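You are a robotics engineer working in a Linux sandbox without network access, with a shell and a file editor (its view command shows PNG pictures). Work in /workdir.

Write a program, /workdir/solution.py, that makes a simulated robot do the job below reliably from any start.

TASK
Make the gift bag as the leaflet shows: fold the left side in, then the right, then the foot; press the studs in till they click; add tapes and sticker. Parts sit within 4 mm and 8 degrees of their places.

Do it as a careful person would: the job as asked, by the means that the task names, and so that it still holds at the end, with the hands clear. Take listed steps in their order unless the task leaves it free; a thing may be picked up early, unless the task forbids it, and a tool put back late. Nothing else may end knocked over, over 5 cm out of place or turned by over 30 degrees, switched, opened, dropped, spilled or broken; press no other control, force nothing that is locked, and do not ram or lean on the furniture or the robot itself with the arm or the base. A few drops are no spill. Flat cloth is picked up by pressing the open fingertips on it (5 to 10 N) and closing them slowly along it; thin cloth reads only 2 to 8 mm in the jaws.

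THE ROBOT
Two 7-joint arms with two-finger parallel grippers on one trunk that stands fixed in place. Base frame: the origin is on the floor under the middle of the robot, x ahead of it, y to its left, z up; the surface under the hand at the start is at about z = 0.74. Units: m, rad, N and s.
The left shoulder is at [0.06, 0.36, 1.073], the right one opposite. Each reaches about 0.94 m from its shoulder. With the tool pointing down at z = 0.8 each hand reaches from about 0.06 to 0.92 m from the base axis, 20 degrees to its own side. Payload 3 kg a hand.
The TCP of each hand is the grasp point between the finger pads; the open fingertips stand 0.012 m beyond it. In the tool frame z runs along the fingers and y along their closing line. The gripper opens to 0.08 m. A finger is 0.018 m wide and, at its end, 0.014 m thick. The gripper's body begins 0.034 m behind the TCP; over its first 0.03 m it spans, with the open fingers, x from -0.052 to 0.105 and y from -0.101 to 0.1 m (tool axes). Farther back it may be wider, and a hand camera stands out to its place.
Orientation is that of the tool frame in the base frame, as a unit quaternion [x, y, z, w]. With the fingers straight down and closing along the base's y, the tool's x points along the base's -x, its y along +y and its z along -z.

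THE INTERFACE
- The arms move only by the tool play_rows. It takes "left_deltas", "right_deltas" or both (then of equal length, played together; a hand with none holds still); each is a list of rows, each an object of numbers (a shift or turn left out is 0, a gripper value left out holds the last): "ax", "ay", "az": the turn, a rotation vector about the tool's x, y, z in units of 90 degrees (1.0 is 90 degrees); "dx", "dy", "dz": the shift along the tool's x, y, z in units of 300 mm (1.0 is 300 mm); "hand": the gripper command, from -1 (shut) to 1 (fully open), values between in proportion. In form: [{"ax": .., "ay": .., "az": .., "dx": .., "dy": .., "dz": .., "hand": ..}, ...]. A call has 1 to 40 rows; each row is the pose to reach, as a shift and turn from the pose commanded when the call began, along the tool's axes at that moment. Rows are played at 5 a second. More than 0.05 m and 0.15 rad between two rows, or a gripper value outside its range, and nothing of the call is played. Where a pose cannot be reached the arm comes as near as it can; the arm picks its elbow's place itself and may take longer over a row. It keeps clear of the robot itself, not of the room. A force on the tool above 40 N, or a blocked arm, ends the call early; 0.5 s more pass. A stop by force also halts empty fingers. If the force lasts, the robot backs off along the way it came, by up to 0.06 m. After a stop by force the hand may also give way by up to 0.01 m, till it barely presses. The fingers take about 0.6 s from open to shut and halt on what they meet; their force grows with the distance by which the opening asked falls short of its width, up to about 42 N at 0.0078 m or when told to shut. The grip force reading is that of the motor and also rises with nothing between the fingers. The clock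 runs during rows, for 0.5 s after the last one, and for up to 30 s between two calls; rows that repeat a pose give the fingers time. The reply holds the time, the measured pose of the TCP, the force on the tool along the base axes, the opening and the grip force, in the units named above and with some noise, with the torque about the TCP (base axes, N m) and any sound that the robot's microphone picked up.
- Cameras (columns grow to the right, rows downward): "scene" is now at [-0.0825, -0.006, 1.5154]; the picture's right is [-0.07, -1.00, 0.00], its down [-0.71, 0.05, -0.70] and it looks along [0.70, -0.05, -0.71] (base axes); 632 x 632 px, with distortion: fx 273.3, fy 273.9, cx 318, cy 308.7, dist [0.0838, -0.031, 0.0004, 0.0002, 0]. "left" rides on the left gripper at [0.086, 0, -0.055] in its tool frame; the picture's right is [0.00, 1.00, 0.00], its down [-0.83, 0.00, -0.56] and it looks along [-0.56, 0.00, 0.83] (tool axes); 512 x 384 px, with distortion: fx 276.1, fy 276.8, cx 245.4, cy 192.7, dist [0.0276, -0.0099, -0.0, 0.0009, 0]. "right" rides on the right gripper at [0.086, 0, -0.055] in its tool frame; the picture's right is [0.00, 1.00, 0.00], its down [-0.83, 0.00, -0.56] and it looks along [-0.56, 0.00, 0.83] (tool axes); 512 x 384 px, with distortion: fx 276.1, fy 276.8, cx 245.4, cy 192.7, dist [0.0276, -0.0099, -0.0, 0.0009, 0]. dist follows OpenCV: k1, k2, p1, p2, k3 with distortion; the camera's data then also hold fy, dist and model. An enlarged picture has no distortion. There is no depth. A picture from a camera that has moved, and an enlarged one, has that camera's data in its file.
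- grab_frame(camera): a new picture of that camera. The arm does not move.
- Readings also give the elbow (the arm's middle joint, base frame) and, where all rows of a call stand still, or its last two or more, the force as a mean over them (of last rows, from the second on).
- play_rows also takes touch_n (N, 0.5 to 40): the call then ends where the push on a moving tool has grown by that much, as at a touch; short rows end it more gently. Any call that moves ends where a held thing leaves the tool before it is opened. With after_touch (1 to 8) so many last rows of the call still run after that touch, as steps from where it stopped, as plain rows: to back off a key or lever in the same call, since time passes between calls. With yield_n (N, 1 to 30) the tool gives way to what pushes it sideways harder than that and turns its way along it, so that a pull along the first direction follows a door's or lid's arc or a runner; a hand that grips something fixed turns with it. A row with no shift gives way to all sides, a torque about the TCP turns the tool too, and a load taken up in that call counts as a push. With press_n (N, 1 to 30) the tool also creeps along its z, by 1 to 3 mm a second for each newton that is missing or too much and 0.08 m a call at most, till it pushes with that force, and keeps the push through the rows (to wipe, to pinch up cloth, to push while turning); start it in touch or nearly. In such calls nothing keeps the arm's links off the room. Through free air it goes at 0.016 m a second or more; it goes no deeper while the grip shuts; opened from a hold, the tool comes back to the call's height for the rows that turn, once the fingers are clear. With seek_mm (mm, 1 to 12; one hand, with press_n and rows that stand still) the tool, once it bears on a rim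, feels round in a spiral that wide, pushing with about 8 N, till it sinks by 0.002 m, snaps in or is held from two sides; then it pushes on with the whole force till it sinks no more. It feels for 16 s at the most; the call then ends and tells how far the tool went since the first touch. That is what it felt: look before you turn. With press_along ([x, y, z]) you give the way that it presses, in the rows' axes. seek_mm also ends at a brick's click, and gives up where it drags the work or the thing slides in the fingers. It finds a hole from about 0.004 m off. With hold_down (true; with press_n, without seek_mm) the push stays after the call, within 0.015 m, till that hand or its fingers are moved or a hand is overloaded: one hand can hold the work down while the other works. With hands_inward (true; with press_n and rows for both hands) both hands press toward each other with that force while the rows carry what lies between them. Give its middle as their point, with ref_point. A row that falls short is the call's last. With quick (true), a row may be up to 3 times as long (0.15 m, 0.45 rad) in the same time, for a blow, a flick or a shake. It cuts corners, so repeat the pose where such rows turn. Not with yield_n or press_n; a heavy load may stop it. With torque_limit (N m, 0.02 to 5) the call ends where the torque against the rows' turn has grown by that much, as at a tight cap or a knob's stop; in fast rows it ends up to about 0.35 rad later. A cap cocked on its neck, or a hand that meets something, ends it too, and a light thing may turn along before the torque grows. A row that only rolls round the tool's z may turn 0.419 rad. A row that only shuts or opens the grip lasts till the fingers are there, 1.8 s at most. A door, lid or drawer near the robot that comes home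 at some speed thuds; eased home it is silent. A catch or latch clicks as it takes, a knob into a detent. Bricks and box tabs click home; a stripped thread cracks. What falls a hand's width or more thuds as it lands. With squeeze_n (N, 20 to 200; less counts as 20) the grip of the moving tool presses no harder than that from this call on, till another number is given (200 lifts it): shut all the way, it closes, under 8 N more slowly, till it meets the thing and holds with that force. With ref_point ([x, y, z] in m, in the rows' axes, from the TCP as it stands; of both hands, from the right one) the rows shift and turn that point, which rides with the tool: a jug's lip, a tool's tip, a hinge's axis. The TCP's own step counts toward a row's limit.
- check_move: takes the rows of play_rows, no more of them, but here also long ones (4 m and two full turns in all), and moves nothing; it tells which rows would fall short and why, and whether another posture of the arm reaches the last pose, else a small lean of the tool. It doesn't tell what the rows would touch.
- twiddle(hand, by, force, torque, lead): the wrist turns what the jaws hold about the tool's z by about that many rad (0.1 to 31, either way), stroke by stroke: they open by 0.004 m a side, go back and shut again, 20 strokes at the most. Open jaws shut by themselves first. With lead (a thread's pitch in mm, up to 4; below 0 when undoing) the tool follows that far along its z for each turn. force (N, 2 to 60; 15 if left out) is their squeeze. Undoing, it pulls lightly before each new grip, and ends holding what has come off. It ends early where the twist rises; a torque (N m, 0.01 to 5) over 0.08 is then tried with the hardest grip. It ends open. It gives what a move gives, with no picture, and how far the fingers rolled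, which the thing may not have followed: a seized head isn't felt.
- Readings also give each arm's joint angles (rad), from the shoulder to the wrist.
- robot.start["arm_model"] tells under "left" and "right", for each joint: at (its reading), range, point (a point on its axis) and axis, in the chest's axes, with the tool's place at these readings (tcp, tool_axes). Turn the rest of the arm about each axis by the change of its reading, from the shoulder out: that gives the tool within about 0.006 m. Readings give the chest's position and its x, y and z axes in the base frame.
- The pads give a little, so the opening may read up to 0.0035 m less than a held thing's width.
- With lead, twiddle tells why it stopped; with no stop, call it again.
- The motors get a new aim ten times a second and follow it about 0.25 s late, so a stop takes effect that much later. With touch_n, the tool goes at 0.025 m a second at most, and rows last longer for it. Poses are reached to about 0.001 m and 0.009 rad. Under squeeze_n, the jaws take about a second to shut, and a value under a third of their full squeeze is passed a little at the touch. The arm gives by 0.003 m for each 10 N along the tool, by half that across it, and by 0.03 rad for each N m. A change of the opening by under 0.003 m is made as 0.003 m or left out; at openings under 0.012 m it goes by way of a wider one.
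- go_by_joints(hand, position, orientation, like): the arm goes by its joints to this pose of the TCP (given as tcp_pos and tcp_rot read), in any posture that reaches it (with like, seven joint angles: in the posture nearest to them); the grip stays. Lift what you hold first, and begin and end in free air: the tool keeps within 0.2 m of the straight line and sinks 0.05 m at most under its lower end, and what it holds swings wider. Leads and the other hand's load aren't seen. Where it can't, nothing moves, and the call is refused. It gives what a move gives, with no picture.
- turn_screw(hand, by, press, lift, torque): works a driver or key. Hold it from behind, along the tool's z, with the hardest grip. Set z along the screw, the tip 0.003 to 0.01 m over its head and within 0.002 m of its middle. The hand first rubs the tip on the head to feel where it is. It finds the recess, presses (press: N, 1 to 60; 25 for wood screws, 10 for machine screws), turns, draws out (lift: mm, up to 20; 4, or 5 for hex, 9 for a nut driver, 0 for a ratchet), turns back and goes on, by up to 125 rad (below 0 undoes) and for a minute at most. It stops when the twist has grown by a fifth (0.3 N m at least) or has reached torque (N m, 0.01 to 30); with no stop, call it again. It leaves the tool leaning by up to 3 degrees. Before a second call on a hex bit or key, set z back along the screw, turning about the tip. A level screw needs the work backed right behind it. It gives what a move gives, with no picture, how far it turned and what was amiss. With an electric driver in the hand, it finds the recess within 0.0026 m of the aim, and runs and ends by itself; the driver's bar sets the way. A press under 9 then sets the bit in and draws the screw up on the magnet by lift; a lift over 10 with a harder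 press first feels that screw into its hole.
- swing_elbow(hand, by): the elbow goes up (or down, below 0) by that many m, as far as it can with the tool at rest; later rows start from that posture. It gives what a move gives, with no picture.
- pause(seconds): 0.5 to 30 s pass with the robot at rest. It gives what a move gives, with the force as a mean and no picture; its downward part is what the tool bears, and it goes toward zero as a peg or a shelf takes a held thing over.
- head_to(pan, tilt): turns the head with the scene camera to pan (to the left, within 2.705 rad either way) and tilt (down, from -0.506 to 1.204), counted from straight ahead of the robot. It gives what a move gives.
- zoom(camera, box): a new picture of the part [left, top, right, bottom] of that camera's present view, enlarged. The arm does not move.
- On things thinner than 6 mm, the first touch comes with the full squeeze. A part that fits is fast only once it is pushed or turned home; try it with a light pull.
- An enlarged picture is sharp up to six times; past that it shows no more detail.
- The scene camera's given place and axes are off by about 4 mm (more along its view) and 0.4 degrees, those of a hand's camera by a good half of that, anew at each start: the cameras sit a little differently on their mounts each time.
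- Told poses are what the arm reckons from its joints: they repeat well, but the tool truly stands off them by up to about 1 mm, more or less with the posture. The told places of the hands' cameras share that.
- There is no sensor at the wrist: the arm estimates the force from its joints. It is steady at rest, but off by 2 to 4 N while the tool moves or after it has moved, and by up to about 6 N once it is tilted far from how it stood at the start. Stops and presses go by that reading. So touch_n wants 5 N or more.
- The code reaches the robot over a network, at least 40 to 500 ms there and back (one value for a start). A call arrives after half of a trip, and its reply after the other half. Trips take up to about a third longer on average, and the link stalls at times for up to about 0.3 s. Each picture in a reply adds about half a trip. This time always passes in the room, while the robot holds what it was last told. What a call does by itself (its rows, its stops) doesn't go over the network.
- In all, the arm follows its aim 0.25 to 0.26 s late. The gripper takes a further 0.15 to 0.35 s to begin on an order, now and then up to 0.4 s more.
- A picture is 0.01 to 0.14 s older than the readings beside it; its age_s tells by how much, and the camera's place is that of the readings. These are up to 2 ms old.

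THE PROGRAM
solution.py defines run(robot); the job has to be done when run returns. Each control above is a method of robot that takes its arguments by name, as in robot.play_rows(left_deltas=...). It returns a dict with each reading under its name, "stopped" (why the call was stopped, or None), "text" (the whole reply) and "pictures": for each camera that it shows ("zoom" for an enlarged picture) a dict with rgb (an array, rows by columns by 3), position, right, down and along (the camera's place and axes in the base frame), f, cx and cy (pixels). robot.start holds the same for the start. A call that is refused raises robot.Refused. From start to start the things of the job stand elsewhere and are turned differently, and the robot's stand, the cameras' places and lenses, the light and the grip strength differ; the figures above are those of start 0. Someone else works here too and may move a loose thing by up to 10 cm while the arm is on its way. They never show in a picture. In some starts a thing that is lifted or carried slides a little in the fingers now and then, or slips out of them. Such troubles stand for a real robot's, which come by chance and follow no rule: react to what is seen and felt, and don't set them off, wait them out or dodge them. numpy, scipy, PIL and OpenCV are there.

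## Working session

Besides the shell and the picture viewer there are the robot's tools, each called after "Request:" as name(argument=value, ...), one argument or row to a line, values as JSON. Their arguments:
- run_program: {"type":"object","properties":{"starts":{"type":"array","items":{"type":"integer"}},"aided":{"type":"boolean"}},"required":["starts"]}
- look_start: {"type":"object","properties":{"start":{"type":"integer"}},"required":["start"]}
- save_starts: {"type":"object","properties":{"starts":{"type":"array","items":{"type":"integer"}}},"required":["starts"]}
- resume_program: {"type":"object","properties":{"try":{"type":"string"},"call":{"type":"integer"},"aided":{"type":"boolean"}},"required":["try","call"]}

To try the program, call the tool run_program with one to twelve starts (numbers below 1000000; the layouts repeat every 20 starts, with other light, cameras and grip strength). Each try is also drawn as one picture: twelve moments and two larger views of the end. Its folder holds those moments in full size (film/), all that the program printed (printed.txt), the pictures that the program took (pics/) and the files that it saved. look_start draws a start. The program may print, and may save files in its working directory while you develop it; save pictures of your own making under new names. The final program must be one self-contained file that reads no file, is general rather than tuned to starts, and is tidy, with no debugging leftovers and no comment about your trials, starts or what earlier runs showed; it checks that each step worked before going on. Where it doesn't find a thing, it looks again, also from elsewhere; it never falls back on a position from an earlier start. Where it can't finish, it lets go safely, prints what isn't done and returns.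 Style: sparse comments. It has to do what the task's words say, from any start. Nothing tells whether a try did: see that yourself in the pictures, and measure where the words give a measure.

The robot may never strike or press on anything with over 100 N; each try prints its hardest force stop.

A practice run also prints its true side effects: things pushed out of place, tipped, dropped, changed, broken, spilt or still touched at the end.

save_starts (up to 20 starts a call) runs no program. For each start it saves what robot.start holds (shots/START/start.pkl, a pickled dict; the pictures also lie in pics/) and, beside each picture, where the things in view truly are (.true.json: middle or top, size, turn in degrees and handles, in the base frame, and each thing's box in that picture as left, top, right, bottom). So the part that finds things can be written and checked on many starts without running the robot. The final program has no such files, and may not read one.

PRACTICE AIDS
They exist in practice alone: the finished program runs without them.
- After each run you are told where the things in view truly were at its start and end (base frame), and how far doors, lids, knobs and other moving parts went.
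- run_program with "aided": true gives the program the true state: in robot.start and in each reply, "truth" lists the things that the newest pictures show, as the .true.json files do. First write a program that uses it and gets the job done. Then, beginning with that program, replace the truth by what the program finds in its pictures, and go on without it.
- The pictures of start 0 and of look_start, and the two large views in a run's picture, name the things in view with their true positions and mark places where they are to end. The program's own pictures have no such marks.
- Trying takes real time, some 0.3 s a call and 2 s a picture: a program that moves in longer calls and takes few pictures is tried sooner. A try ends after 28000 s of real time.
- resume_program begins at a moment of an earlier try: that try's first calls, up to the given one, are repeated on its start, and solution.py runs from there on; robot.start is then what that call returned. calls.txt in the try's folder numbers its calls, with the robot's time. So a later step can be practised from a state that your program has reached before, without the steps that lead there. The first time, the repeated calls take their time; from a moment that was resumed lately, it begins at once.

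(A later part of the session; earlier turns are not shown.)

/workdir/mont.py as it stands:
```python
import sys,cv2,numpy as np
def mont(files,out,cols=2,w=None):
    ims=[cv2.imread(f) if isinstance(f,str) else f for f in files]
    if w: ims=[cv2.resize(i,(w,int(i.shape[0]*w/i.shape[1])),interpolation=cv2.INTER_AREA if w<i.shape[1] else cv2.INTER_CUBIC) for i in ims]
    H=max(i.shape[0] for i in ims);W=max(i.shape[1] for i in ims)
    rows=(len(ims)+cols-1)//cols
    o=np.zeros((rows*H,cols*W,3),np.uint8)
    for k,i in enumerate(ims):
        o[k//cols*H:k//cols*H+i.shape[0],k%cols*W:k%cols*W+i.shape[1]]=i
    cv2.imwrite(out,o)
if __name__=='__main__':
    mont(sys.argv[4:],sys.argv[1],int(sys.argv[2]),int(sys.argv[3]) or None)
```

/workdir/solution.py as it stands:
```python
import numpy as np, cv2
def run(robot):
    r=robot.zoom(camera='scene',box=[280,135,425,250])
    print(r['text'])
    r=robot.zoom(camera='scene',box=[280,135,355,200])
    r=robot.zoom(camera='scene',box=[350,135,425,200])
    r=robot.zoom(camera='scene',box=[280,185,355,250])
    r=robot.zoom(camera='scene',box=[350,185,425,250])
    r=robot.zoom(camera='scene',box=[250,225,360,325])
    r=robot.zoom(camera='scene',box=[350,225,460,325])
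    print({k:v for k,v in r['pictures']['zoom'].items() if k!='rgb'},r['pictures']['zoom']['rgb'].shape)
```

View /tmp/a.png

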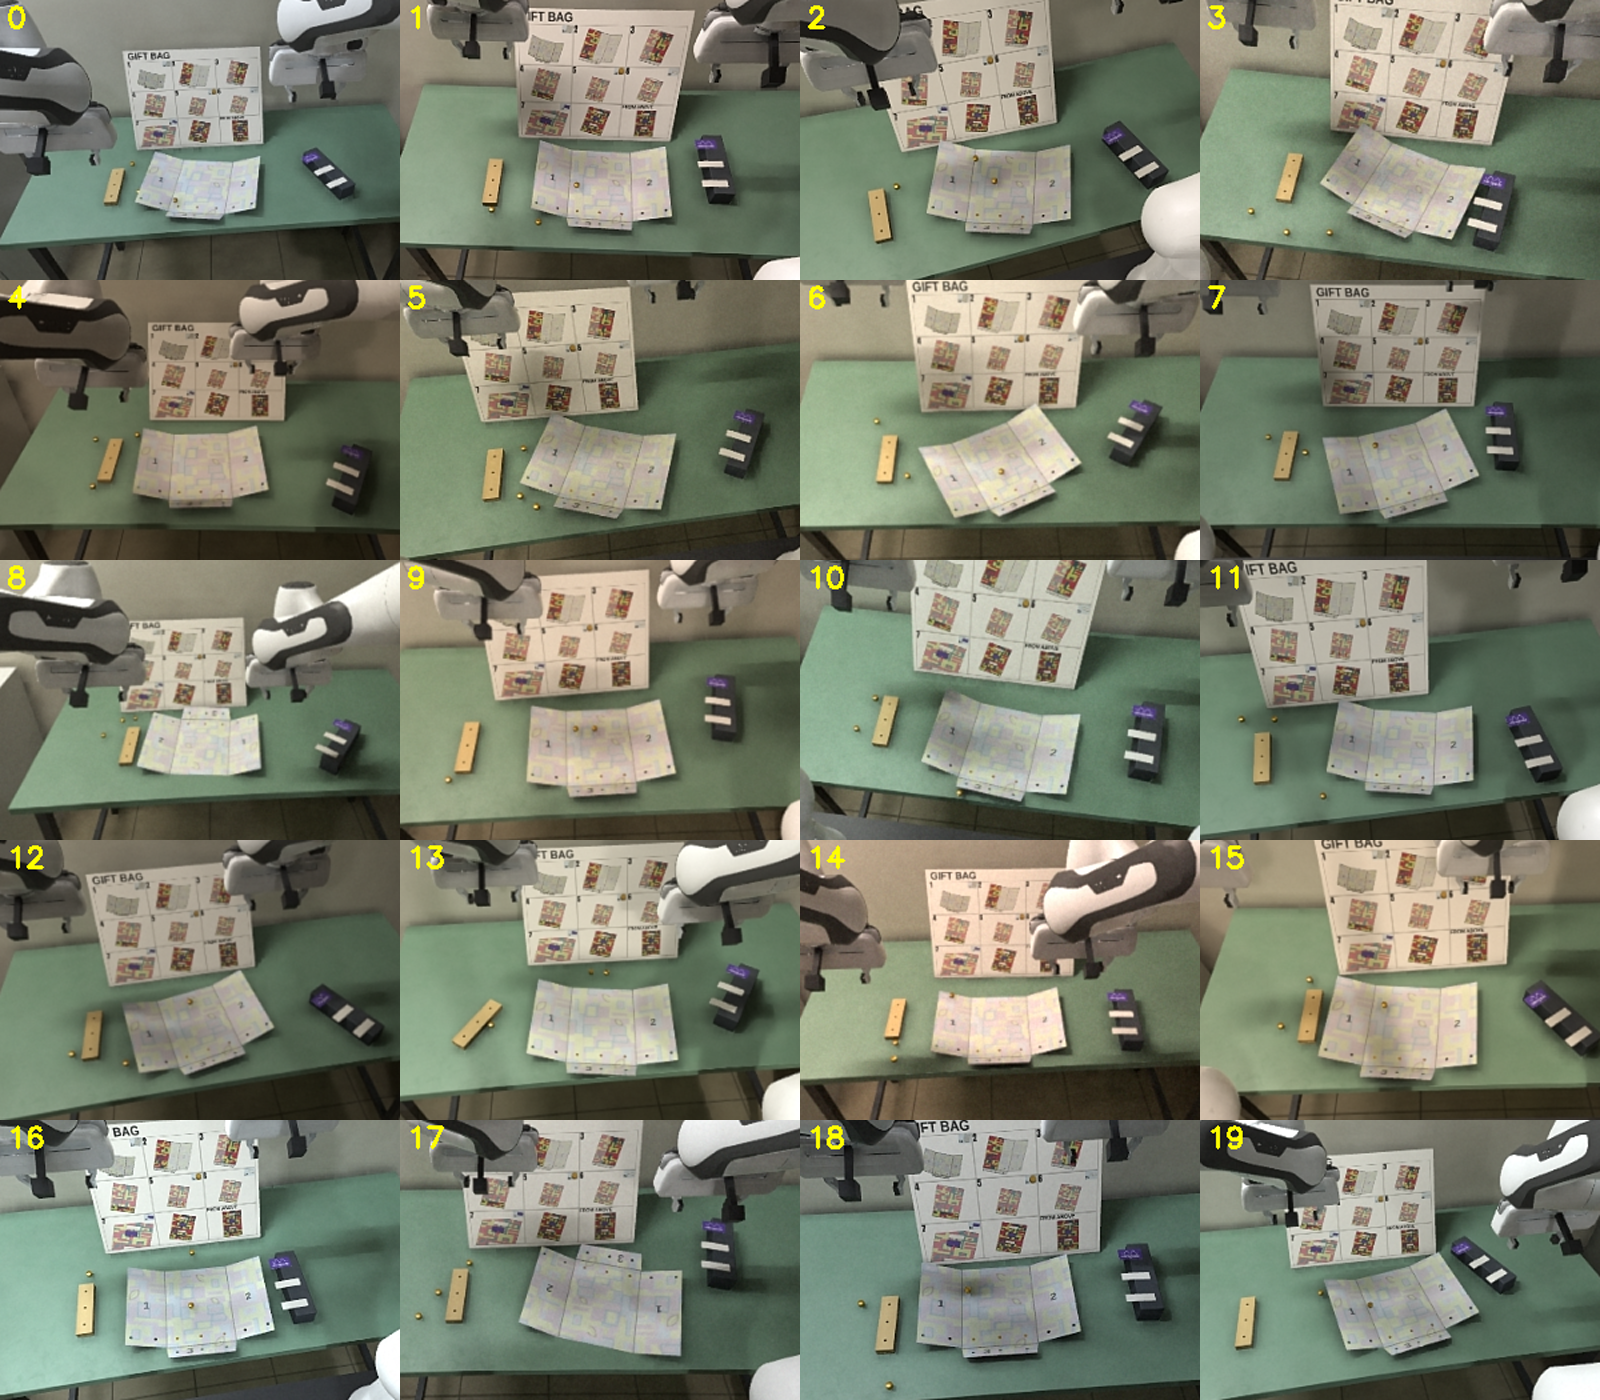

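```bash
mkdir -p /workdir/dev; cd /workdir; cat > dev/base.py <<'E'
import numpy as np, cv2
from scipy.spatial.transform import Rotation as Rot
np.set_printoptions(precision=4,suppress=True,linewidth=200)
Z=np.array([0,0,1.])
def unit(v):
    v=np.asarray(v,float); return v/np.linalg.norm(v)
def rotv(v): return Rot.from_rotvec(v).as_matrix()
def down(yaw=0.):
    return rotv(Z*yaw)@np.diag([-1.,1,-1])
class Arm:
    def __init__(s,robot,side):
        s.robot=robot; s.side=side; s.r=robot.start; s.sync()
    def sync(s):
        s.p=s.pos.copy(); s.R=s.rot.copy()
    @property
    def pos(s): return np.array(s.r[s.side+'_tcp_pos'])
    @property
    def rot(s): return Rot.from_quat(s.r[s.side+'_tcp_rot']).as_matrix()
    @property
    def force(s): return np.array(s.r[s.side+'_contact_force'])
    @property
    def width(s): return s.r[s.side+'_width']
    def rows(s,poses,w=None):
        out=[]
        for p,R in poses:
            d=s.R.T@(p-s.p)/0.3; a=Rot.from_matrix(s.R.T@R).as_rotvec()/(np.pi/2)
            row=dict(zip(('dx','dy','dz','ax','ay','az'),map(float,(*d,*a))))
            if w is not None: row['hand']=float(np.clip(w/0.04-1,-1,1))
            out.append(row)
        return out
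    def dense(s,way,step=0.04,ang=0.13):
        out=[];p0,R0=s.p,s.R
        for p,R in way:
            p=np.asarray(p,float); R=R0 if R is None else R
            a=Rot.from_matrix(R0.T@R).as_rotvec()
            n=max(1,int(np.ceil(max(np.linalg.norm(p-p0)/step,np.linalg.norm(a)/ang))))
            out+=[(p0+(p-p0)*k/n,R0@rotv(a*k/n)) for k in range(1,n+1)]
            p0,R0=p,R
        return out
    def path(s,way,w=None,step=0.04,ang=0.13,**kw):
        poses=s.dense(way,step,ang)
        for i in range(0,len(poses),40):
            part=poses[i:i+40]
            s.r=s.robot.play_rows(**{s.side+'_deltas':s.rows(part,w)},**kw)
            if s.r['stopped'] or 'press_n' in kw:
                if s.r['stopped']: print('STOP',s.side,s.r['stopped'])
                s.sync(); break
            s.p,s.R=part[-1]
        return s.r
    def go(s,p,R=None,**kw): return s.path([(p,R)],**kw)
    def grip(s,w,**kw): return s.path([(s.p,s.R)],w=w,**kw)
    def st(s,tag=''):
        print(tag,s.side,'t',s.r['clock'],'pos',s.pos,'err',(s.pos-s.p)*1000,'F',s.force,'w',s.width,'gf',s.r[s.side+'_finger_force'])
CAMP=np.array([0.086,0,-0.055]); CAMA=unit([-0.562,0,0.827])
def look_pose(target,R,dist):
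    return np.asarray(target)-R@(CAMP+CAMA*dist)
def project(pic,P):
    P=np.atleast_2d(P)-pic['position']
    x,y,z=P@pic['right'],P@pic['down'],P@pic['along']
    x,y=x/z,y/z
    if 'dist' in pic:
        k1,k2,p1,p2,k3=pic['dist']; r2=x*x+y*y; g=1+k1*r2+k2*r2**2+k3*r2**3
        x,y=x*g+2*p1*x*y+p2*(r2+2*x*x),y*g+p1*(r2+2*y*y)+2*p2*x*y
    return np.c_[pic['cx']+pic['f']*x,pic['cy']+pic.get('fy',pic['f'])*y]
def zoom_at(robot,cam,P,half):
    pic=robot.grab_frame(camera=cam)['pictures'][cam]
    u,v=project(pic,P)[0]
    return robot.zoom(camera=cam,box=[int(u-half),int(v-half*0.75),int(u+half),int(v+half*0.75)])
def things(r,name): return [t for t in r.get('truth',[]) if t['name']==name]
E
cat > dev/e1.py <<'E'
def run(robot):
    print(robot.start['truth'])
    L,R=Arm(robot,'left'),Arm(robot,'right')
    r=L.go([0.45,0.2,0.98]); print(r['text']); print(r.keys(), r['pictures'].keys())
    S=np.array([0.465,-0.026,0.748])
    L.go(look_pose(S,down(),0.2)); L.st()
    zoom_at(robot,'left',S,40)
    Rr=rotv([0,-0.5,0])@down()
    L.go(look_pose(S,Rr,0.2)+[0,0,0.03],Rr); L.st()
    zoom_at(robot,'left',S,40)
    L.go([0.45,0.25,0.98],down())
    T=np.array([0.513,-0.357,0.785])
    R.go(look_pose(T,down(),0.2)); R.st()
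    zoom_at(robot,'right',T,100)
    Rr=rotv([0,-0.7,0])@down()
    T=np.array([0.453,-0.358,0.785])
    R.go(look_pose(T,Rr,0.2)+[0,0,0.02],Rr); R.st()
    zoom_at(robot,'right',T,80)
E
cat dev/base.py dev/e1.py > solution.py
```

```text
(no output)
```

Request:
run_program(
  starts=[1],
  aided=true,
)

```text
start 1: the program ran to its end; ended at 15 s after 14 calls; force stops 0; side effects: none; picture: runs/004_start1/film.png
truly, at the start (base frame, m): printed sheet middle [0.478, -0.086, 0.74], turned -92.0 degrees; white tape strip middle [0.453, -0.358, 0.785], turned -90.0 degrees; white tape strip middle [0.513, -0.357, 0.785], turned -90.0 degrees; purple sticker middle [0.578, -0.355, 0.786], turned -90.0 degrees; gold press stud middle [0.465, -0.026, 0.748], turned 18.0 degrees; tape strip holder middle [0.518, -0.377, 0.762], turned -90.0 degrees; stud holder middle [0.468, 0.19, 0.748], turned -90.0 degrees; printed sheet right flap middle [0.475, -0.21, 0.756], turned to 19.7 degrees (shut 180.0, open 0.0); leaflet middle [0.723, -0.071, 0.873], turned -90.0 degrees; printed sheet left flap middle [0.484, 0.037, 0.756], turned to 19.7 degrees (shut 180.0, open 0.0); printed sheet foot flap middle [0.35, -0.082, 0.751], turned to 32.0 degrees (shut 180.0, open 0.0)
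truly, at the end (base frame, m): printed sheet middle [0.478, -0.086, 0.74], turned -92.0 degrees; white tape strip middle [0.453, -0.358, 0.785], turned -90.0 degrees; white tape strip middle [0.513, -0.357, 0.785], turned -90.0 degrees; purple sticker middle [0.578, -0.355, 0.786], turned -90.0 degrees; gold press stud middle [0.465, -0.026, 0.748], turned 18.0 degrees; gold press stud middle [0.351, 0.065, 0.747], turned -162.0 degrees; tape strip holder middle [0.518, -0.377, 0.762], turned -90.0 degrees; printed sheet right flap middle [0.475, -0.21, 0.756], turned to 19.7 degrees (shut 180.0, open 0.0); stud holder middle [0.468, 0.19, 0.748], turned -90.0 degrees; printed sheet foot flap middle [0.35, -0.082, 0.751], turned to 32.0 degrees (shut 180.0, open 0.0); printed sheet left flap middle [0.484, 0.037, 0.756], turned to 19.7 degrees (shut 180.0, open 0.0); leaflet middle [0.723, -0.071, 0.873], turned -90.0 degrees
truly, parts that move: printed sheet right flap turns from 180 (shut) to 0 (open) degrees: 19.7 at the start, 19.7 to 19.7 on the way, 19.7 at the end; printed sheet left flap turns from 180 (shut) to 0 (open) degrees: 19.7 at the start, 19.7 to 19.7 on the way, 19.7 at the end; printed sheet foot flap turns from 180 (shut) to 0 (open) degrees: 32 at the start, 32 to 32 on the way, 32 at the end
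475, -0.21, 0.756], 'handles': [[0.473, -0.246, 0.769]], 'moves': 'turns', 'axis': [-1.0, 0.04, 0.0], 'pivot': [0.476, -0.166, 0.742], 'now': 19.7, 'shut_open': [180.0, 0.0]}, {'name': 'leaflet', 'centre': [0.723, -0.071, 0.873], 'size': [0.42, 0.193, 0.265], 'yaw': -90.0, 'tilt': 0, 'foot_top_z': [0.74, 1.005]}, {'name': 'printed sheet left flap', 'centre': [0.484, 0.037, 0.756], 'handles': [[0.448, 0.074, 0.769]], 'moves': 'turns', 'axis': [1.0, -0.04, 0.0], 'pivot': [0.482, -0.006, 0.741], 'now': 19.7, 'shut_open': [180.0, 0.0]}, {'name': 'printed sheet foot flap', 'centre': [0.35, -0.082, 0.751], 'handles': [[0.341, -0.057, 0.758]], 'moves': 'turns', 'axis': [0.04, 1.0, 0.0], 'pivot': [0.368, -0.082, 0.743], 'now': 32.0, 'shut_open': [180.0, 0.0]}]
clock: 1.8
left_tcp_pos: [0.4498, 0.2, 0.9796]
left_tcp_rot: [-0.001, 1.0, 0.0, 0.002]
left_contact_force: [1.4, -0.4, 0.0]
left_wrist_torque: [-0.01, 0.18, 0.14]
left_width: 0.0801
left_finger_force: 0.2
left_joint angles: [0.251, -0.248, 0.14, 2.601, 0.047, 0.784, 0.354]
left_elbow: [0.059, 0.348, 1.3991]
right_tcp_pos: [0.5035, -0.3187, 1.0433]
right_tcp_rot: [-0.001, 1.0, -0.001, -0.001]
right_contact_force: [-0.1, -0.3, 2.2]
right_wrist_torque: [0.1, 0.08, 0.02]
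right_width: 0.0801
right_finger_force: 0.1
right_joint angles: [0.007, -0.274, 0.084, 2.443, 0.026, 0.972, 0.072]
right_elbow: [0.054, -0.353, 1.399]
left joints allow a turn about the tool's z of: [4.189, -1.745]
chest position: [-0.0002, -0.0002, 1.0729]
chest axes: [[1.0, 0.0001, 0.0001], [-0.0001, 1.0, 0.0], [-0.0001, 0.0, 1.0]]
head pan, tilt: [0.033, 1.047]
dict_keys(['stopped', 'text', 'clock', 'left_tcp_pos', 'left_tcp_rot', 'left_contact_force', 'left_wrist_torque', 'left_width', 'left_finger_force', 'left_joint angles', 'left_elbow', 'right_tcp_pos', 'right_tcp_rot', 'right_contact_force', 'right_wrist_torque', 'right_width', 'right_finger_force', 'right_joint angles', 'right_elbow', "left joints allow a turn about the tool's z of", 'chest position', 'chest axes', 'head pan, tilt', 'truth', 'pictures']) dict_keys([])
 left t 3.8 pos [ 0.4384 -0.0263  0.8579] err [-0.1872 -0.3    -0.5188] F [0.2 0.9 1.7] w 0.0801 gf 0.0
 left t 5.6 pos [ 0.389  -0.0267  0.8622] err [ 0.117  -0.7    -0.0386] F [0.9 0.8 0.4] w 0.0801 gf 0.0
 right t 9.6 pos [ 0.4866 -0.3574  0.8952] err [ 0.0128 -0.4    -0.2188] F [ 0.7 -0.5  2.5] w 0.0801 gf 0.1
 right t 14.6 pos [ 0.3715 -0.3586  0.8746] err [ 9.8353 -0.6     2.1626] F [ 2.5 -0.1  3.3] w 0.0801 gf 0.1
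```

```bash
cd /workdir; d=$(ls -d runs/* | tail -1); cat $d/printed.txt $d/calls.txt; ls $d/pics
```

```text
[{'name': 'printed sheet', 'centre': [0.478, -0.086, 0.74], 'size': [0.16, 0.22, 0.001], 'yaw': -92.0, 'tilt': 0, 'foot_top_z': [0.74, 0.741]}, {'name': 'white tape strip', 'centre': [0.453, -0.358, 0.785], 'size': [0.06, 0.019, 0.0], 'yaw': -90.0, 'tilt': 0, 'foot_top_z': [0.784, 0.786]}, {'name': 'white tape strip', 'centre': [0.513, -0.357, 0.785], 'size': [0.06, 0.019, 0.0], 'yaw': -90.0, 'tilt': 0, 'foot_top_z': [0.784, 0.786]}, {'name': 'purple sticker', 'centre': [0.578, -0.355, 0.786], 'size': [0.052, 0.03, 0.0], 'yaw': -90.0, 'tilt': 0, 'foot_top_z': [0.785, 0.786]}, {'name': 'gold press stud', 'centre': [0.465, -0.026, 0.748], 'size': [0.014, 0.014, 0.014], 'yaw': 18.0, 'tilt': 0, 'foot_top_z': [0.741, 0.755]}, {'name': 'tape strip holder', 'centre': [0.518, -0.377, 0.762], 'size': [0.05, 0.19, 0.045], 'yaw': -90.0, 'tilt': 0, 'foot_top_z': [0.74, 0.785]}, {'name': 'stud holder', 'centre': [0.468, 0.19, 0.748], 'size': [0.036, 0.14, 0.016], 'yaw': -90.0, 'tilt': 0, 'foot_top_z': [0.74, 0.756]}, {'name': 'printed sheet right flap', 'centre': [0.475, -0.21, 0.756], 'handles': [[0.473, -0.246, 0.769]], 'moves': 'turns', 'axis': [-1.0, 0.04, 0.0], 'pivot': [0.476, -0.166, 0.742], 'now': 19.7, 'shut_open': [180.0, 0.0]}, {'name': 'leaflet', 'centre': [0.723, -0.071, 0.873], 'size': [0.42, 0.193, 0.265], 'yaw': -90.0, 'tilt': 0, 'foot_top_z': [0.74, 1.005]}, {'name': 'printed sheet left flap', 'centre': [0.484, 0.037, 0.756], 'handles': [[0.448, 0.074, 0.769]], 'moves': 'turns', 'axis': [1.0, -0.04, 0.0], 'pivot': [0.482, -0.006, 0.741], 'now': 19.7, 'shut_open': [180.0, 0.0]}, {'name': 'printed sheet foot flap', 'centre': [0.35, -0.082, 0.751], 'handles':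 [[0.341, -0.057, 0.758]], 'moves': 'turns', 'axis': [0.04, 1.0, 0.0], 'pivot': [0.368, -0.082, 0.743], 'now': 32.0, 'shut_open': [180.0, 0.0]}]
clock: 1.8
left_tcp_pos: [0.4498, 0.2, 0.9796]
left_tcp_rot: [-0.001, 1.0, 0.0, 0.002]
left_contact_force: [1.4, -0.4, 0.0]
left_wrist_torque: [-0.01, 0.18, 0.14]
left_width: 0.0801
left_finger_force: 0.2
left_joint angles: [0.251, -0.248, 0.14, 2.601, 0.047, 0.784, 0.354]
left_elbow: [0.059, 0.348, 1.3991]
right_tcp_pos: [0.5035, -0.3187, 1.0433]
right_tcp_rot: [-0.001, 1.0, -0.001, -0.001]
right_contact_force: [-0.1, -0.3, 2.2]
right_wrist_torque: [0.1, 0.08, 0.02]
right_width: 0.0801
right_finger_force: 0.1
right_joint angles: [0.007, -0.274, 0.084, 2.443, 0.026, 0.972, 0.072]
right_elbow: [0.054, -0.353, 1.399]
left joints allow a turn about the tool's z of: [4.189, -1.745]
chest position: [-0.0002, -0.0002, 1.0729]
chest axes: [[1.0, 0.0001, 0.0001], [-0.0001, 1.0, 0.0], [-0.0001, 0.0, 1.0]]
head pan, tilt: [0.033, 1.047]
dict_keys(['stopped', 'text', 'clock', 'left_tcp_pos', 'left_tcp_rot', 'left_contact_force', 'left_wrist_torque', 'left_width', 'left_finger_force', 'left_joint angles', 'left_elbow', 'right_tcp_pos', 'right_tcp_rot', 'right_contact_force', 'right_wrist_torque', 'right_width', 'right_finger_force', 'right_joint angles', 'right_elbow', "left joints allow a turn about the tool's z of", 'chest position', 'chest axes', 'head pan, tilt', 'truth', 'pictures']) dict_keys([])
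 left t 3.8 pos [ 0.4384 -0.0263  0.8579] err [-0.1872 -0.3    -0.5188] F [0.2 0.9 1.7] w 0.0801 gf 0.0
 left t 5.6 pos [ 0.389  -0.0267  0.8622] err [ 0.117  -0.7    -0.0386] F [0.9 0.8 0.4] w 0.0801 gf 0.0
 right t 9.6 pos [ 0.4866 -0.3574  0.8952] err [ 0.0128 -0.4    -0.2188] F [ 0.7 -0.5  2.5] w 0.0801 gf 0.1
 right t 14.6 pos [ 0.3715 -0.3586  0.8746] err [ 9.8353 -0.6     2.1626] F [ 2.5 -0.1  3.3] w 0.0801 gf 0.1
1 1.8 s play_rows
2 3.8 s play_rows
3 3.9 s grab_frame
4 4.1 s zoom
5 5.6 s play_rows
6 5.7 s grab_frame
7 5.9 s zoom
8 8.2 s play_rows
9 9.6 s play_rows
10 9.7 s grab_frame
11 9.9 s zoom
12 14.6 s play_rows
13 14.7 s grab_frame
14 14.9 s zoom
000_left.json
000_left.png
000_right.json
000_right.png
000_scene.json
000_scene.png
003_left.json
003_left.png
004_zoom.json
004_zoom.png
007_left.json
007_left.png
008_zoom.json
008_zoom.png
011_right.json
011_right.png
012_zoom.json
012_zoom.png
015_right.json
015_right.png
016_zoom.json
016_zoom.png
```

```bash
cd /workdir; d=runs/004_start1/pics; python3 mont.py /tmp/a.png 3 0 $d/003_left.png $d/004_zoom.png $d/008_zoom.png $d/011_right.png $d/012_zoom.png $d/016_zoom.png; cat $d/004_zoom.json
```

```text
{"position": [0.3527, -0.0262, 0.9123], "right": [-0.0009, 1.0, 0.0007], "down": [0.8267, 0.0003, 0.5626], "along": [0.5626, 0.0011, -0.8267], "f": 1769.0, "cx": 258.5, "cy": 196.4, "age_s": 0.049}
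```

View /tmp/a.png

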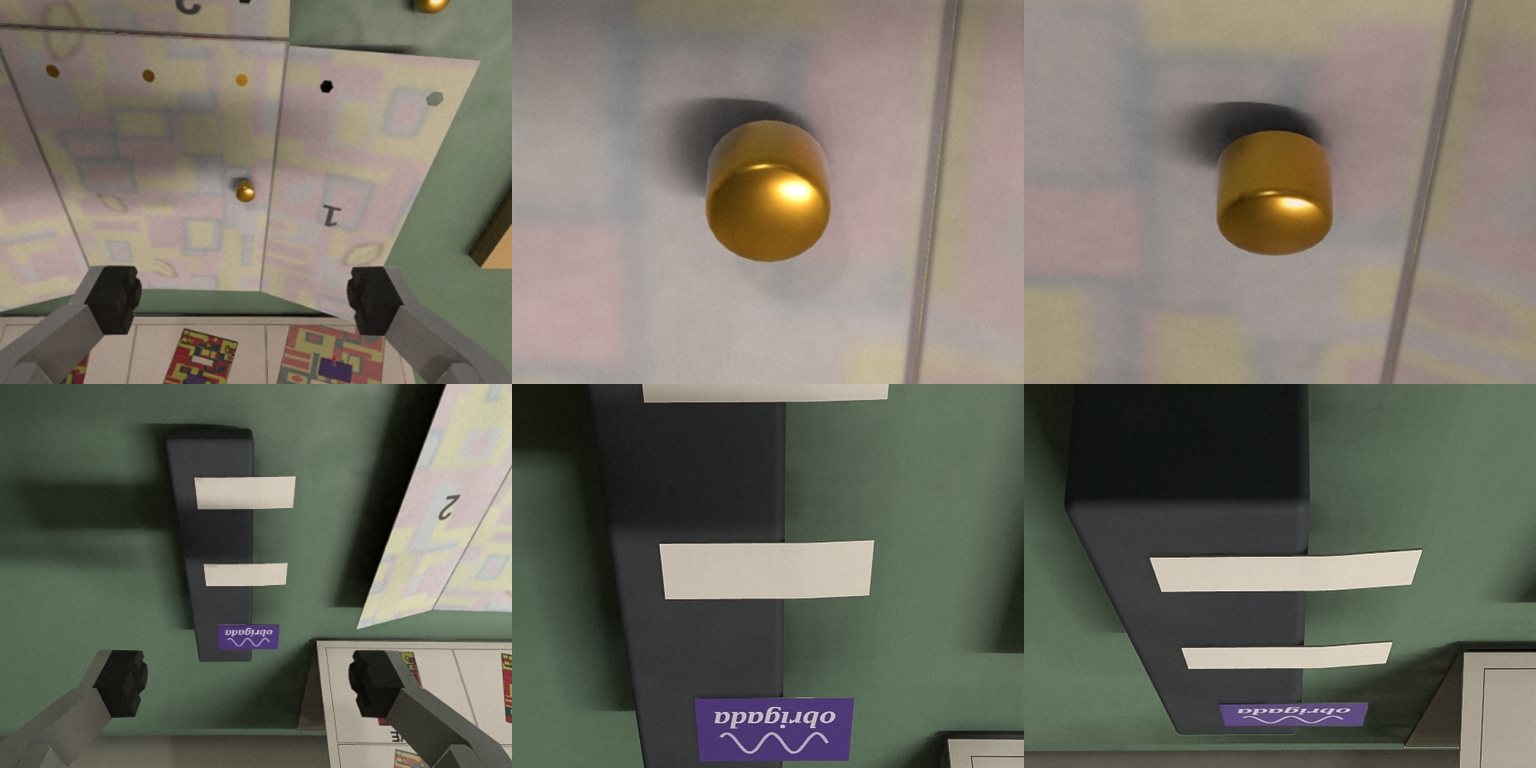

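```bash
cd /workdir; cat >> dev/base.py <<'E'
def frame(z,x):
    z=unit(z); x=unit(x-z*(x@z)); return np.c_[x,np.cross(z,x),z]
class Sheet:
    def __init__(s,r):
        t=things(r,'printed sheet')[0]
        s.c=np.array(t['centre']); s.c[2]=0.741; a=np.radians(t['yaw'])
        s.u=np.array([np.cos(a),np.sin(a),0]); s.v=np.cross(Z,s.u)
    def P(s,u,v,h=0): return s.c+s.u*u+s.v*v+Z*h
def state(r,tag=''):
    o=[]
    for t in r.get('truth',[]):
        if t['name']=='printed sheet': o.append('sheet %s %s t%s'%(t['centre'],t['yaw'],t['tilt']))
        if 'flap' in t['name']: o.append('%s %s'%(t['name'].split()[2],t['now']))
    print(tag,r['clock'],sorted(o),r.get('sound',''))
def snap(robot,P,half=0.2):
    pic=robot.start['pictures']['scene']
    u,v=project(pic,P)[0]; h=half*pic['f']/((P-pic['position'])@pic['along'])
    return robot.zoom(camera='scene',box=[int(u-h),int(v-h),int(u+h),int(v+h)])
E
cat > dev/e2.py <<'E'
def run(robot):
    L,R=Arm(robot,'left'),Arm(robot,'right')
    S=Sheet(robot.start)
    R.go([0.45,-0.3,1.05])
    o=-S.u; H=S.P(-0.08,-0.03)
    def pose(a,rho,th):
        a=np.radians(a); th=np.radians(th)
        Rm=frame(-Z*np.cos(th)-o*np.sin(th),-o*np.cos(th)+Z*np.sin(th))
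        c=H+rho*(o*np.cos(a)+Z*np.sin(a))
        return c-Rm@np.array([0.009,0,0.012]),Rm
    p,Rm=pose(8,0.105,35)
    L.go(p+Z*0.15,Rm,w=0); L.go(p); L.st()
    L.go(*pose(10,0.082,35)); L.st(); state(L.r)
    snap(robot,S.c)
    for a,rho,th in [(25,.078,35),(45,.075,35),(70,.072,35),(90,.07,30),(120,.07,20),(150,.07,10),(172,.07,0)]:
        L.go(*pose(a,rho,th),step=0.01); state(L.r,a); print(L.force)
        if a in (70,150): snap(robot,S.c)
    L.go(L.p+Z*0.03,step=0.01); state(L.r)
    L.go(L.p+Z*0.1,step=0.02); state(L.r)
    state(robot.pause(seconds=5))
    snap(robot,S.c)
E
cat dev/base.py dev/e2.py > solution.py
```

```text
(no output)
```

Request:
run_program(
  starts=[4],
  aided=true,
)

```text
start 4: the program ran to its end; ended at 25 s after 18 calls; force stops 0; side effects: none; picture: runs/005_start4/film.png
truly, at the start (base frame, m): printed sheet middle [0.562, 0.043, 0.74], turned -88.0 degrees; white tape strip middle [0.464, -0.299, 0.785], turned -120.0 degrees; white tape strip middle [0.516, -0.329, 0.785], turned -120.0 degrees; purple sticker middle [0.573, -0.36, 0.786], turned -120.0 degrees; gold press stud middle [0.484, 0.315, 0.747], turned 121.0 degrees; gold press stud middle [0.643, 0.352, 0.747], turned 152.0 degrees; gold press stud middle [0.661, 0.234, 0.747], turned -44.0 degrees; printed sheet right flap middle [0.569, -0.081, 0.756], turned to 19.7 degrees (shut 180.0, open 0.0); leaflet middle [0.826, -0.002, 0.873], turned -90.0 degrees; printed sheet left flap middle [0.559, 0.166, 0.756], turned to 19.7 degrees (shut 180.0, open 0.0); stud holder middle [0.568, 0.29, 0.748], turned -90.0 degrees; tape strip holder middle [0.51, -0.349, 0.762], turned -120.0 degrees; printed sheet foot flap middle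 [0.435, 0.037, 0.751], turned to 32.0 degrees (shut 180.0, open 0.0)
truly, at the end (base frame, m): printed sheet middle [0.576, -0.112, 0.74], turned -84.0 degrees; white tape strip middle [0.464, -0.299, 0.784], turned -120.0 degrees; white tape strip middle [0.516, -0.329, 0.785], turned -120.0 degrees; purple sticker middle [0.573, -0.36, 0.786], turned -120.0 degrees; gold press stud middle [0.484, 0.315, 0.747], turned 121.0 degrees; gold press stud middle [0.643, 0.352, 0.747], turned 152.0 degrees; gold press stud middle [0.661, 0.234, 0.747], turned -44.0 degrees; printed sheet left flap middle [0.565, 0.011, 0.754], turned to 16.4 degrees (shut 180.0, open 0.0); printed sheet foot flap middle [0.448, -0.125, 0.751], turned to 32.0 degrees (shut 180.0, open 0.0); stud holder middle [0.568, 0.29, 0.748], turned -90.0 degrees; tape strip holder middle [0.51, -0.349, 0.762], turned -120.0 degrees; leaflet middle [0.826, -0.002, 0.873], turned -90.0 degrees; printed sheet right flap middle [0.589, -0.235, 0.756], turned to 19.6 degrees (shut 180.0, open 0.0)
truly, parts that move: printed sheet right flap turns from 180 (shut) to 0 (open) degrees: 19.7 at the start, 19.6 to 19.7 on the way, 19.6 at the end; printed sheet left flap turns from 180 (shut) to 0 (open) degrees: 19.7 at the start, 11.9 to 19.8 on the way, 16.4 at the end; printed sheet foot flap turns from 180 (shut) to 0 (open) degrees: 32 at the start, 32 to 32 on the way, 32 at the end
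 left t 6.6 pos [0.5252 0.2396 0.7601] err [ 0.1    -0.4657 -0.1808] F [0.  0.4 0.7] w 0.0 gf 26.8
 left t 7.4 pos [0.526  0.217  0.7602] err [0.0895 0.1441 0.2932] F [ 0.8  0.6 -1. ] w 0.0 gf 26.4
 7.4 ['foot 32.0', 'left 19.7', 'right 19.7', 'sheet [0.562, 0.043, 0.74] -88.0 t0'] 
25 8.7 ['foot 32.0', 'left 19.8', 'right 19.7', 'sheet [0.563, 0.036, 0.745] -88.0 t3'] 
[ 0.1 -0.2 -1.3]
45 9.9 ['foot 32.0', 'left 19.8', 'right 19.7', 'sheet [0.564, 0.022, 0.751] -87.0 t8'] 
[-0.5 -0.7 -0.2]
70 11.2 ['foot 32.0', 'left 19.8', 'right 19.7', 'sheet [0.566, -0.003, 0.756] -87.0 t11'] 
[ 0.7  0.5 -1.5]
90 12.6 ['foot 32.0', 'left 19.8', 'right 19.7', 'sheet [0.568, -0.028, 0.757] -87.0 t12'] 
[0.4 1.5 0.1]
120 13.9 ['foot 32.0', 'left 19.8', 'right 19.7', 'sheet [0.571, -0.067, 0.753] -86.0 t9'] 
[ 1.2  0.2 -1.1]
150 15.3 ['foot 32.0', 'left 19.4', 'right 19.7', 'sheet [0.574, -0.103, 0.74] -85.0 t0'] 
[ 1.2  0.4 -1.6]
172 16.6 ['foot 32.0', 'left 11.9', 'right 19.6', 'sheet [0.576, -0.113, 0.749] -84.0 t6'] 
[ 2.   1.9 -0.1]
 17.9 ['foot 32.0', 'left 16.4', 'right 19.6', 'sheet [0.576, -0.112, 0.74] -84.0 t0'] 
 19.5 ['foot 32.0', 'left 16.4', 'right 19.6', 'sheet [0.576, -0.112, 0.74] -84.0 t0'] 
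 25.1 ['foot 32.0', 'left 16.4', 'right 19.6', 'sheet [0.576, -0.112, 0.74] -84.0 t0']
```

```bash
cd /workdir; cat > last.sh <<'E'
#!/bin/bash
# montage of the zooms of the last run: last.sh cols width [glob]
d=$(ls -d /workdir/runs/* | tail -1); python3 /workdir/mont.py /tmp/a.png ${1:-3} ${2:-500} $d/pics/*${3:-zoom}.png; echo $d
E
chmod +x last.sh; ./last.sh 2 600
```

```text
/workdir/runs/005_start4
```

View /tmp/a.png

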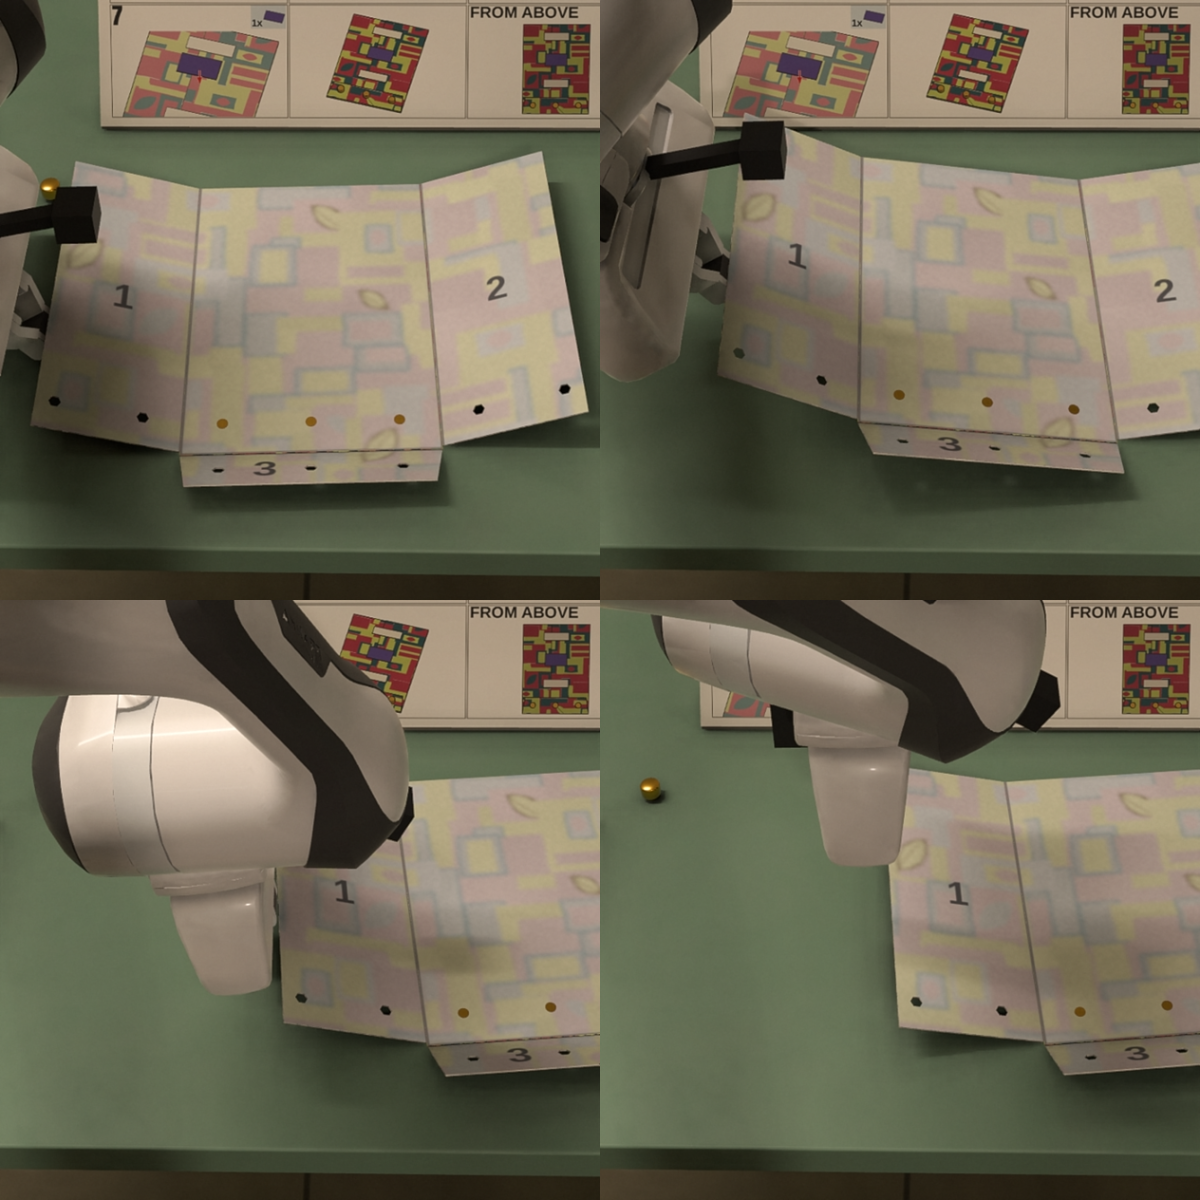

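```bash
cd /workdir; cat >> dev/base.py <<'E'
def tstate(r,tag='',names=('tape strip','sticker')):
    print(tag,r['clock'],[(t['centre'],t['yaw'],t['tilt'],t['size'],t['foot_top_z']) for t in r.get('truth',[]) if any(t['name'].endswith(n) for n in names)][:1],r.get('sound',''))
E
cat > dev/e3.py <<'E'
def run(robot):
    L,R=Arm(robot,'left'),Arm(robot,'right')
    t=things(robot.start,'white tape strip')[0]
    c=np.array(t['centre']); a=np.radians(t['yaw']); d=np.array([np.cos(a),np.sin(a),0]); n=np.cross(Z,d)
    th=np.radians(38)
    Rm=frame(-Z*np.cos(th)+d*np.sin(th),-n)
    tip=c-d*0.012+Z*0.003
    p=tip-Rm[:,2]*0.012
    L.go([0.45,0.3,1.05])
    R.go(p-Rm[:,2]*0.06+Z*0.08,Rm,w=0.05); R.go(p-Rm[:,2]*0.04); R.go(p,step=0.01); R.st()
    def see(tag):
        zoom_at(robot,'right',R.pos+R.rot[:,2]*0.02,90); tstate(R.r,tag)
    see('at')
    R.grip(0.02); see('half')
    R.grip(0); R.st(); see('shut')
    R.go(p+Z*0.008,step=0.003); R.st(); see('up8')
    R.go(p+Z*0.02+d*0.005,step=0.003); R.st(); see('up20')
    R.go(p+Z*0.06+d*0.01,step=0.005); R.st(); see('up60')
    snap(robot,R.pos,0.15)
    R.go(R.p+Z*0.03,frame(-Z,-n)); see('vert')
    snap(robot,R.pos,0.15)
E
cat dev/base.py dev/e3.py > solution.py
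```

```text
(no output)
```

Request:
run_program(
  starts=[4],
  aided=true,
)

```text
start 4: the program ran to its end; ended at 17 s after 26 calls; force stops 0; side effects: seam tape is still touched; picture: runs/006_start4/film.png
truly, at the start (base frame, m): printed sheet middle [0.562, 0.043, 0.74], turned -88.0 degrees; white tape strip middle [0.464, -0.299, 0.785], turned -120.0 degrees; white tape strip middle [0.516, -0.329, 0.785], turned -120.0 degrees; purple sticker middle [0.573, -0.36, 0.786], turned -120.0 degrees; gold press stud middle [0.484, 0.315, 0.747], turned 121.0 degrees; gold press stud middle [0.643, 0.352, 0.747], turned 152.0 degrees; gold press stud middle [0.661, 0.234, 0.747], turned -44.0 degrees; printed sheet right flap middle [0.569, -0.081, 0.756], turned to 19.7 degrees (shut 180.0, open 0.0); leaflet middle [0.826, -0.002, 0.873], turned -90.0 degrees; printed sheet left flap middle [0.559, 0.166, 0.756], turned to 19.7 degrees (shut 180.0, open 0.0); stud holder middle [0.568, 0.29, 0.748], turned -90.0 degrees; tape strip holder middle [0.51, -0.349, 0.762], turned -120.0 degrees; printed sheet foot flap middle [0.435, 0.037, 0.751], turned to 32.0 degrees (shut 180.0, open 0.0)
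truly, at the end (base frame, m): printed sheet middle [0.562, 0.043, 0.74], turned -88.0 degrees; white tape strip middle [0.468, -0.291, 0.862], turned -175.0 degrees; white tape strip middle [0.516, -0.329, 0.785], turned -120.0 degrees; purple sticker middle [0.573, -0.36, 0.786], turned -120.0 degrees; gold press stud middle [0.484, 0.315, 0.747], turned 121.0 degrees; gold press stud middle [0.643, 0.352, 0.747], turned 152.0 degrees; gold press stud middle [0.661, 0.234, 0.747], turned -44.0 degrees; tape strip holder middle [0.51, -0.349, 0.762], turned -120.0 degrees; printed sheet right flap middle [0.569, -0.081, 0.756], turned to 19.7 degrees (shut 180.0, open 0.0); stud holder middle [0.568, 0.29, 0.748], turned -90.0 degrees; printed sheet left flap middle [0.559, 0.166, 0.756], turned to 19.7 degrees (shut 180.0, open 0.0); printed sheet foot flap middle [0.435, 0.037, 0.751], turned to 32.0 degrees (shut 180.0, open 0.0)
truly, parts that move: printed sheet right flap turns from 180 (shut) to 0 (open) degrees: 19.7 at the start, 19.7 to 19.7 on the way, 19.7 at the end; printed sheet left flap turns from 180 (shut) to 0 (open) degrees: 19.7 at the start, 19.7 to 19.7 on the way, 19.7 at the end; printed sheet foot flap turns from 180 (shut) to 0 (open) degrees: 32 at the start, 32 to 32 on the way, 32 at the end
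 right t 5.8 pos [ 0.4729 -0.2821  0.7971] err [-0.794   0.1096 -0.3561] F [-1.1 -0.7  0.4] w 0.05 gf 0.1
at 5.8 [([0.464, -0.299, 0.785], -120.0, 0, [0.06, 0.019, 0.0], [0.784, 0.786])] 
half 7.2 [([0.463, -0.3, 0.789], -120.0, 0, [0.06, 0.019, 0.0], [0.785, 0.793])] 
 right t 8.3 pos [ 0.4728 -0.2821  0.7972] err [-0.894   0.1096 -0.2561] F [-1.  -0.8  0.7] w 0.0 gf 33.8
shut 8.3 [([0.462, -0.302, 0.793], -120.0, 0, [0.06, 0.019, 0.0], [0.785, 0.801])] 
 right t 9.8 pos [ 0.4732 -0.2821  0.8053] err [-0.494   0.1096 -0.1561] F [ 0.8 -0.7  0.9] w 0.0 gf 34.5
up8 9.8 [([0.462, -0.302, 0.797], -120.0, 22, [0.06, 0.019, 0.0], [0.785, 0.809])] 
 right t 11.6 pos [ 0.4711 -0.2866  0.8173] err [-0.094  -0.0603 -0.1561] F [-0.6  0.3 -0.8] w 0.0 gf 34.1
up20 11.6 [([0.461, -0.304, 0.803], -120.0, 36, [0.06, 0.019, 0.0], [0.785, 0.821])] 
 right t 14.2 pos [ 0.4687 -0.2905  0.857 ] err [ 0.006   0.3698 -0.4561] F [-1.   0.1 -2.1] w 0.0 gf 34.5
up60 14.2 [([0.462, -0.302, 0.836], -120.0, 60, [0.06, 0.019, 0.0], [0.81, 0.861])] 
vert 16.3 [([0.469, -0.291, 0.862], 91.0, 91, [0.06, 0.019, 0.0], [0.832, 0.892])]
```

```bash
cd /workdir; ./last.sh 3 480
```

```text
/workdir/runs/006_start4
```

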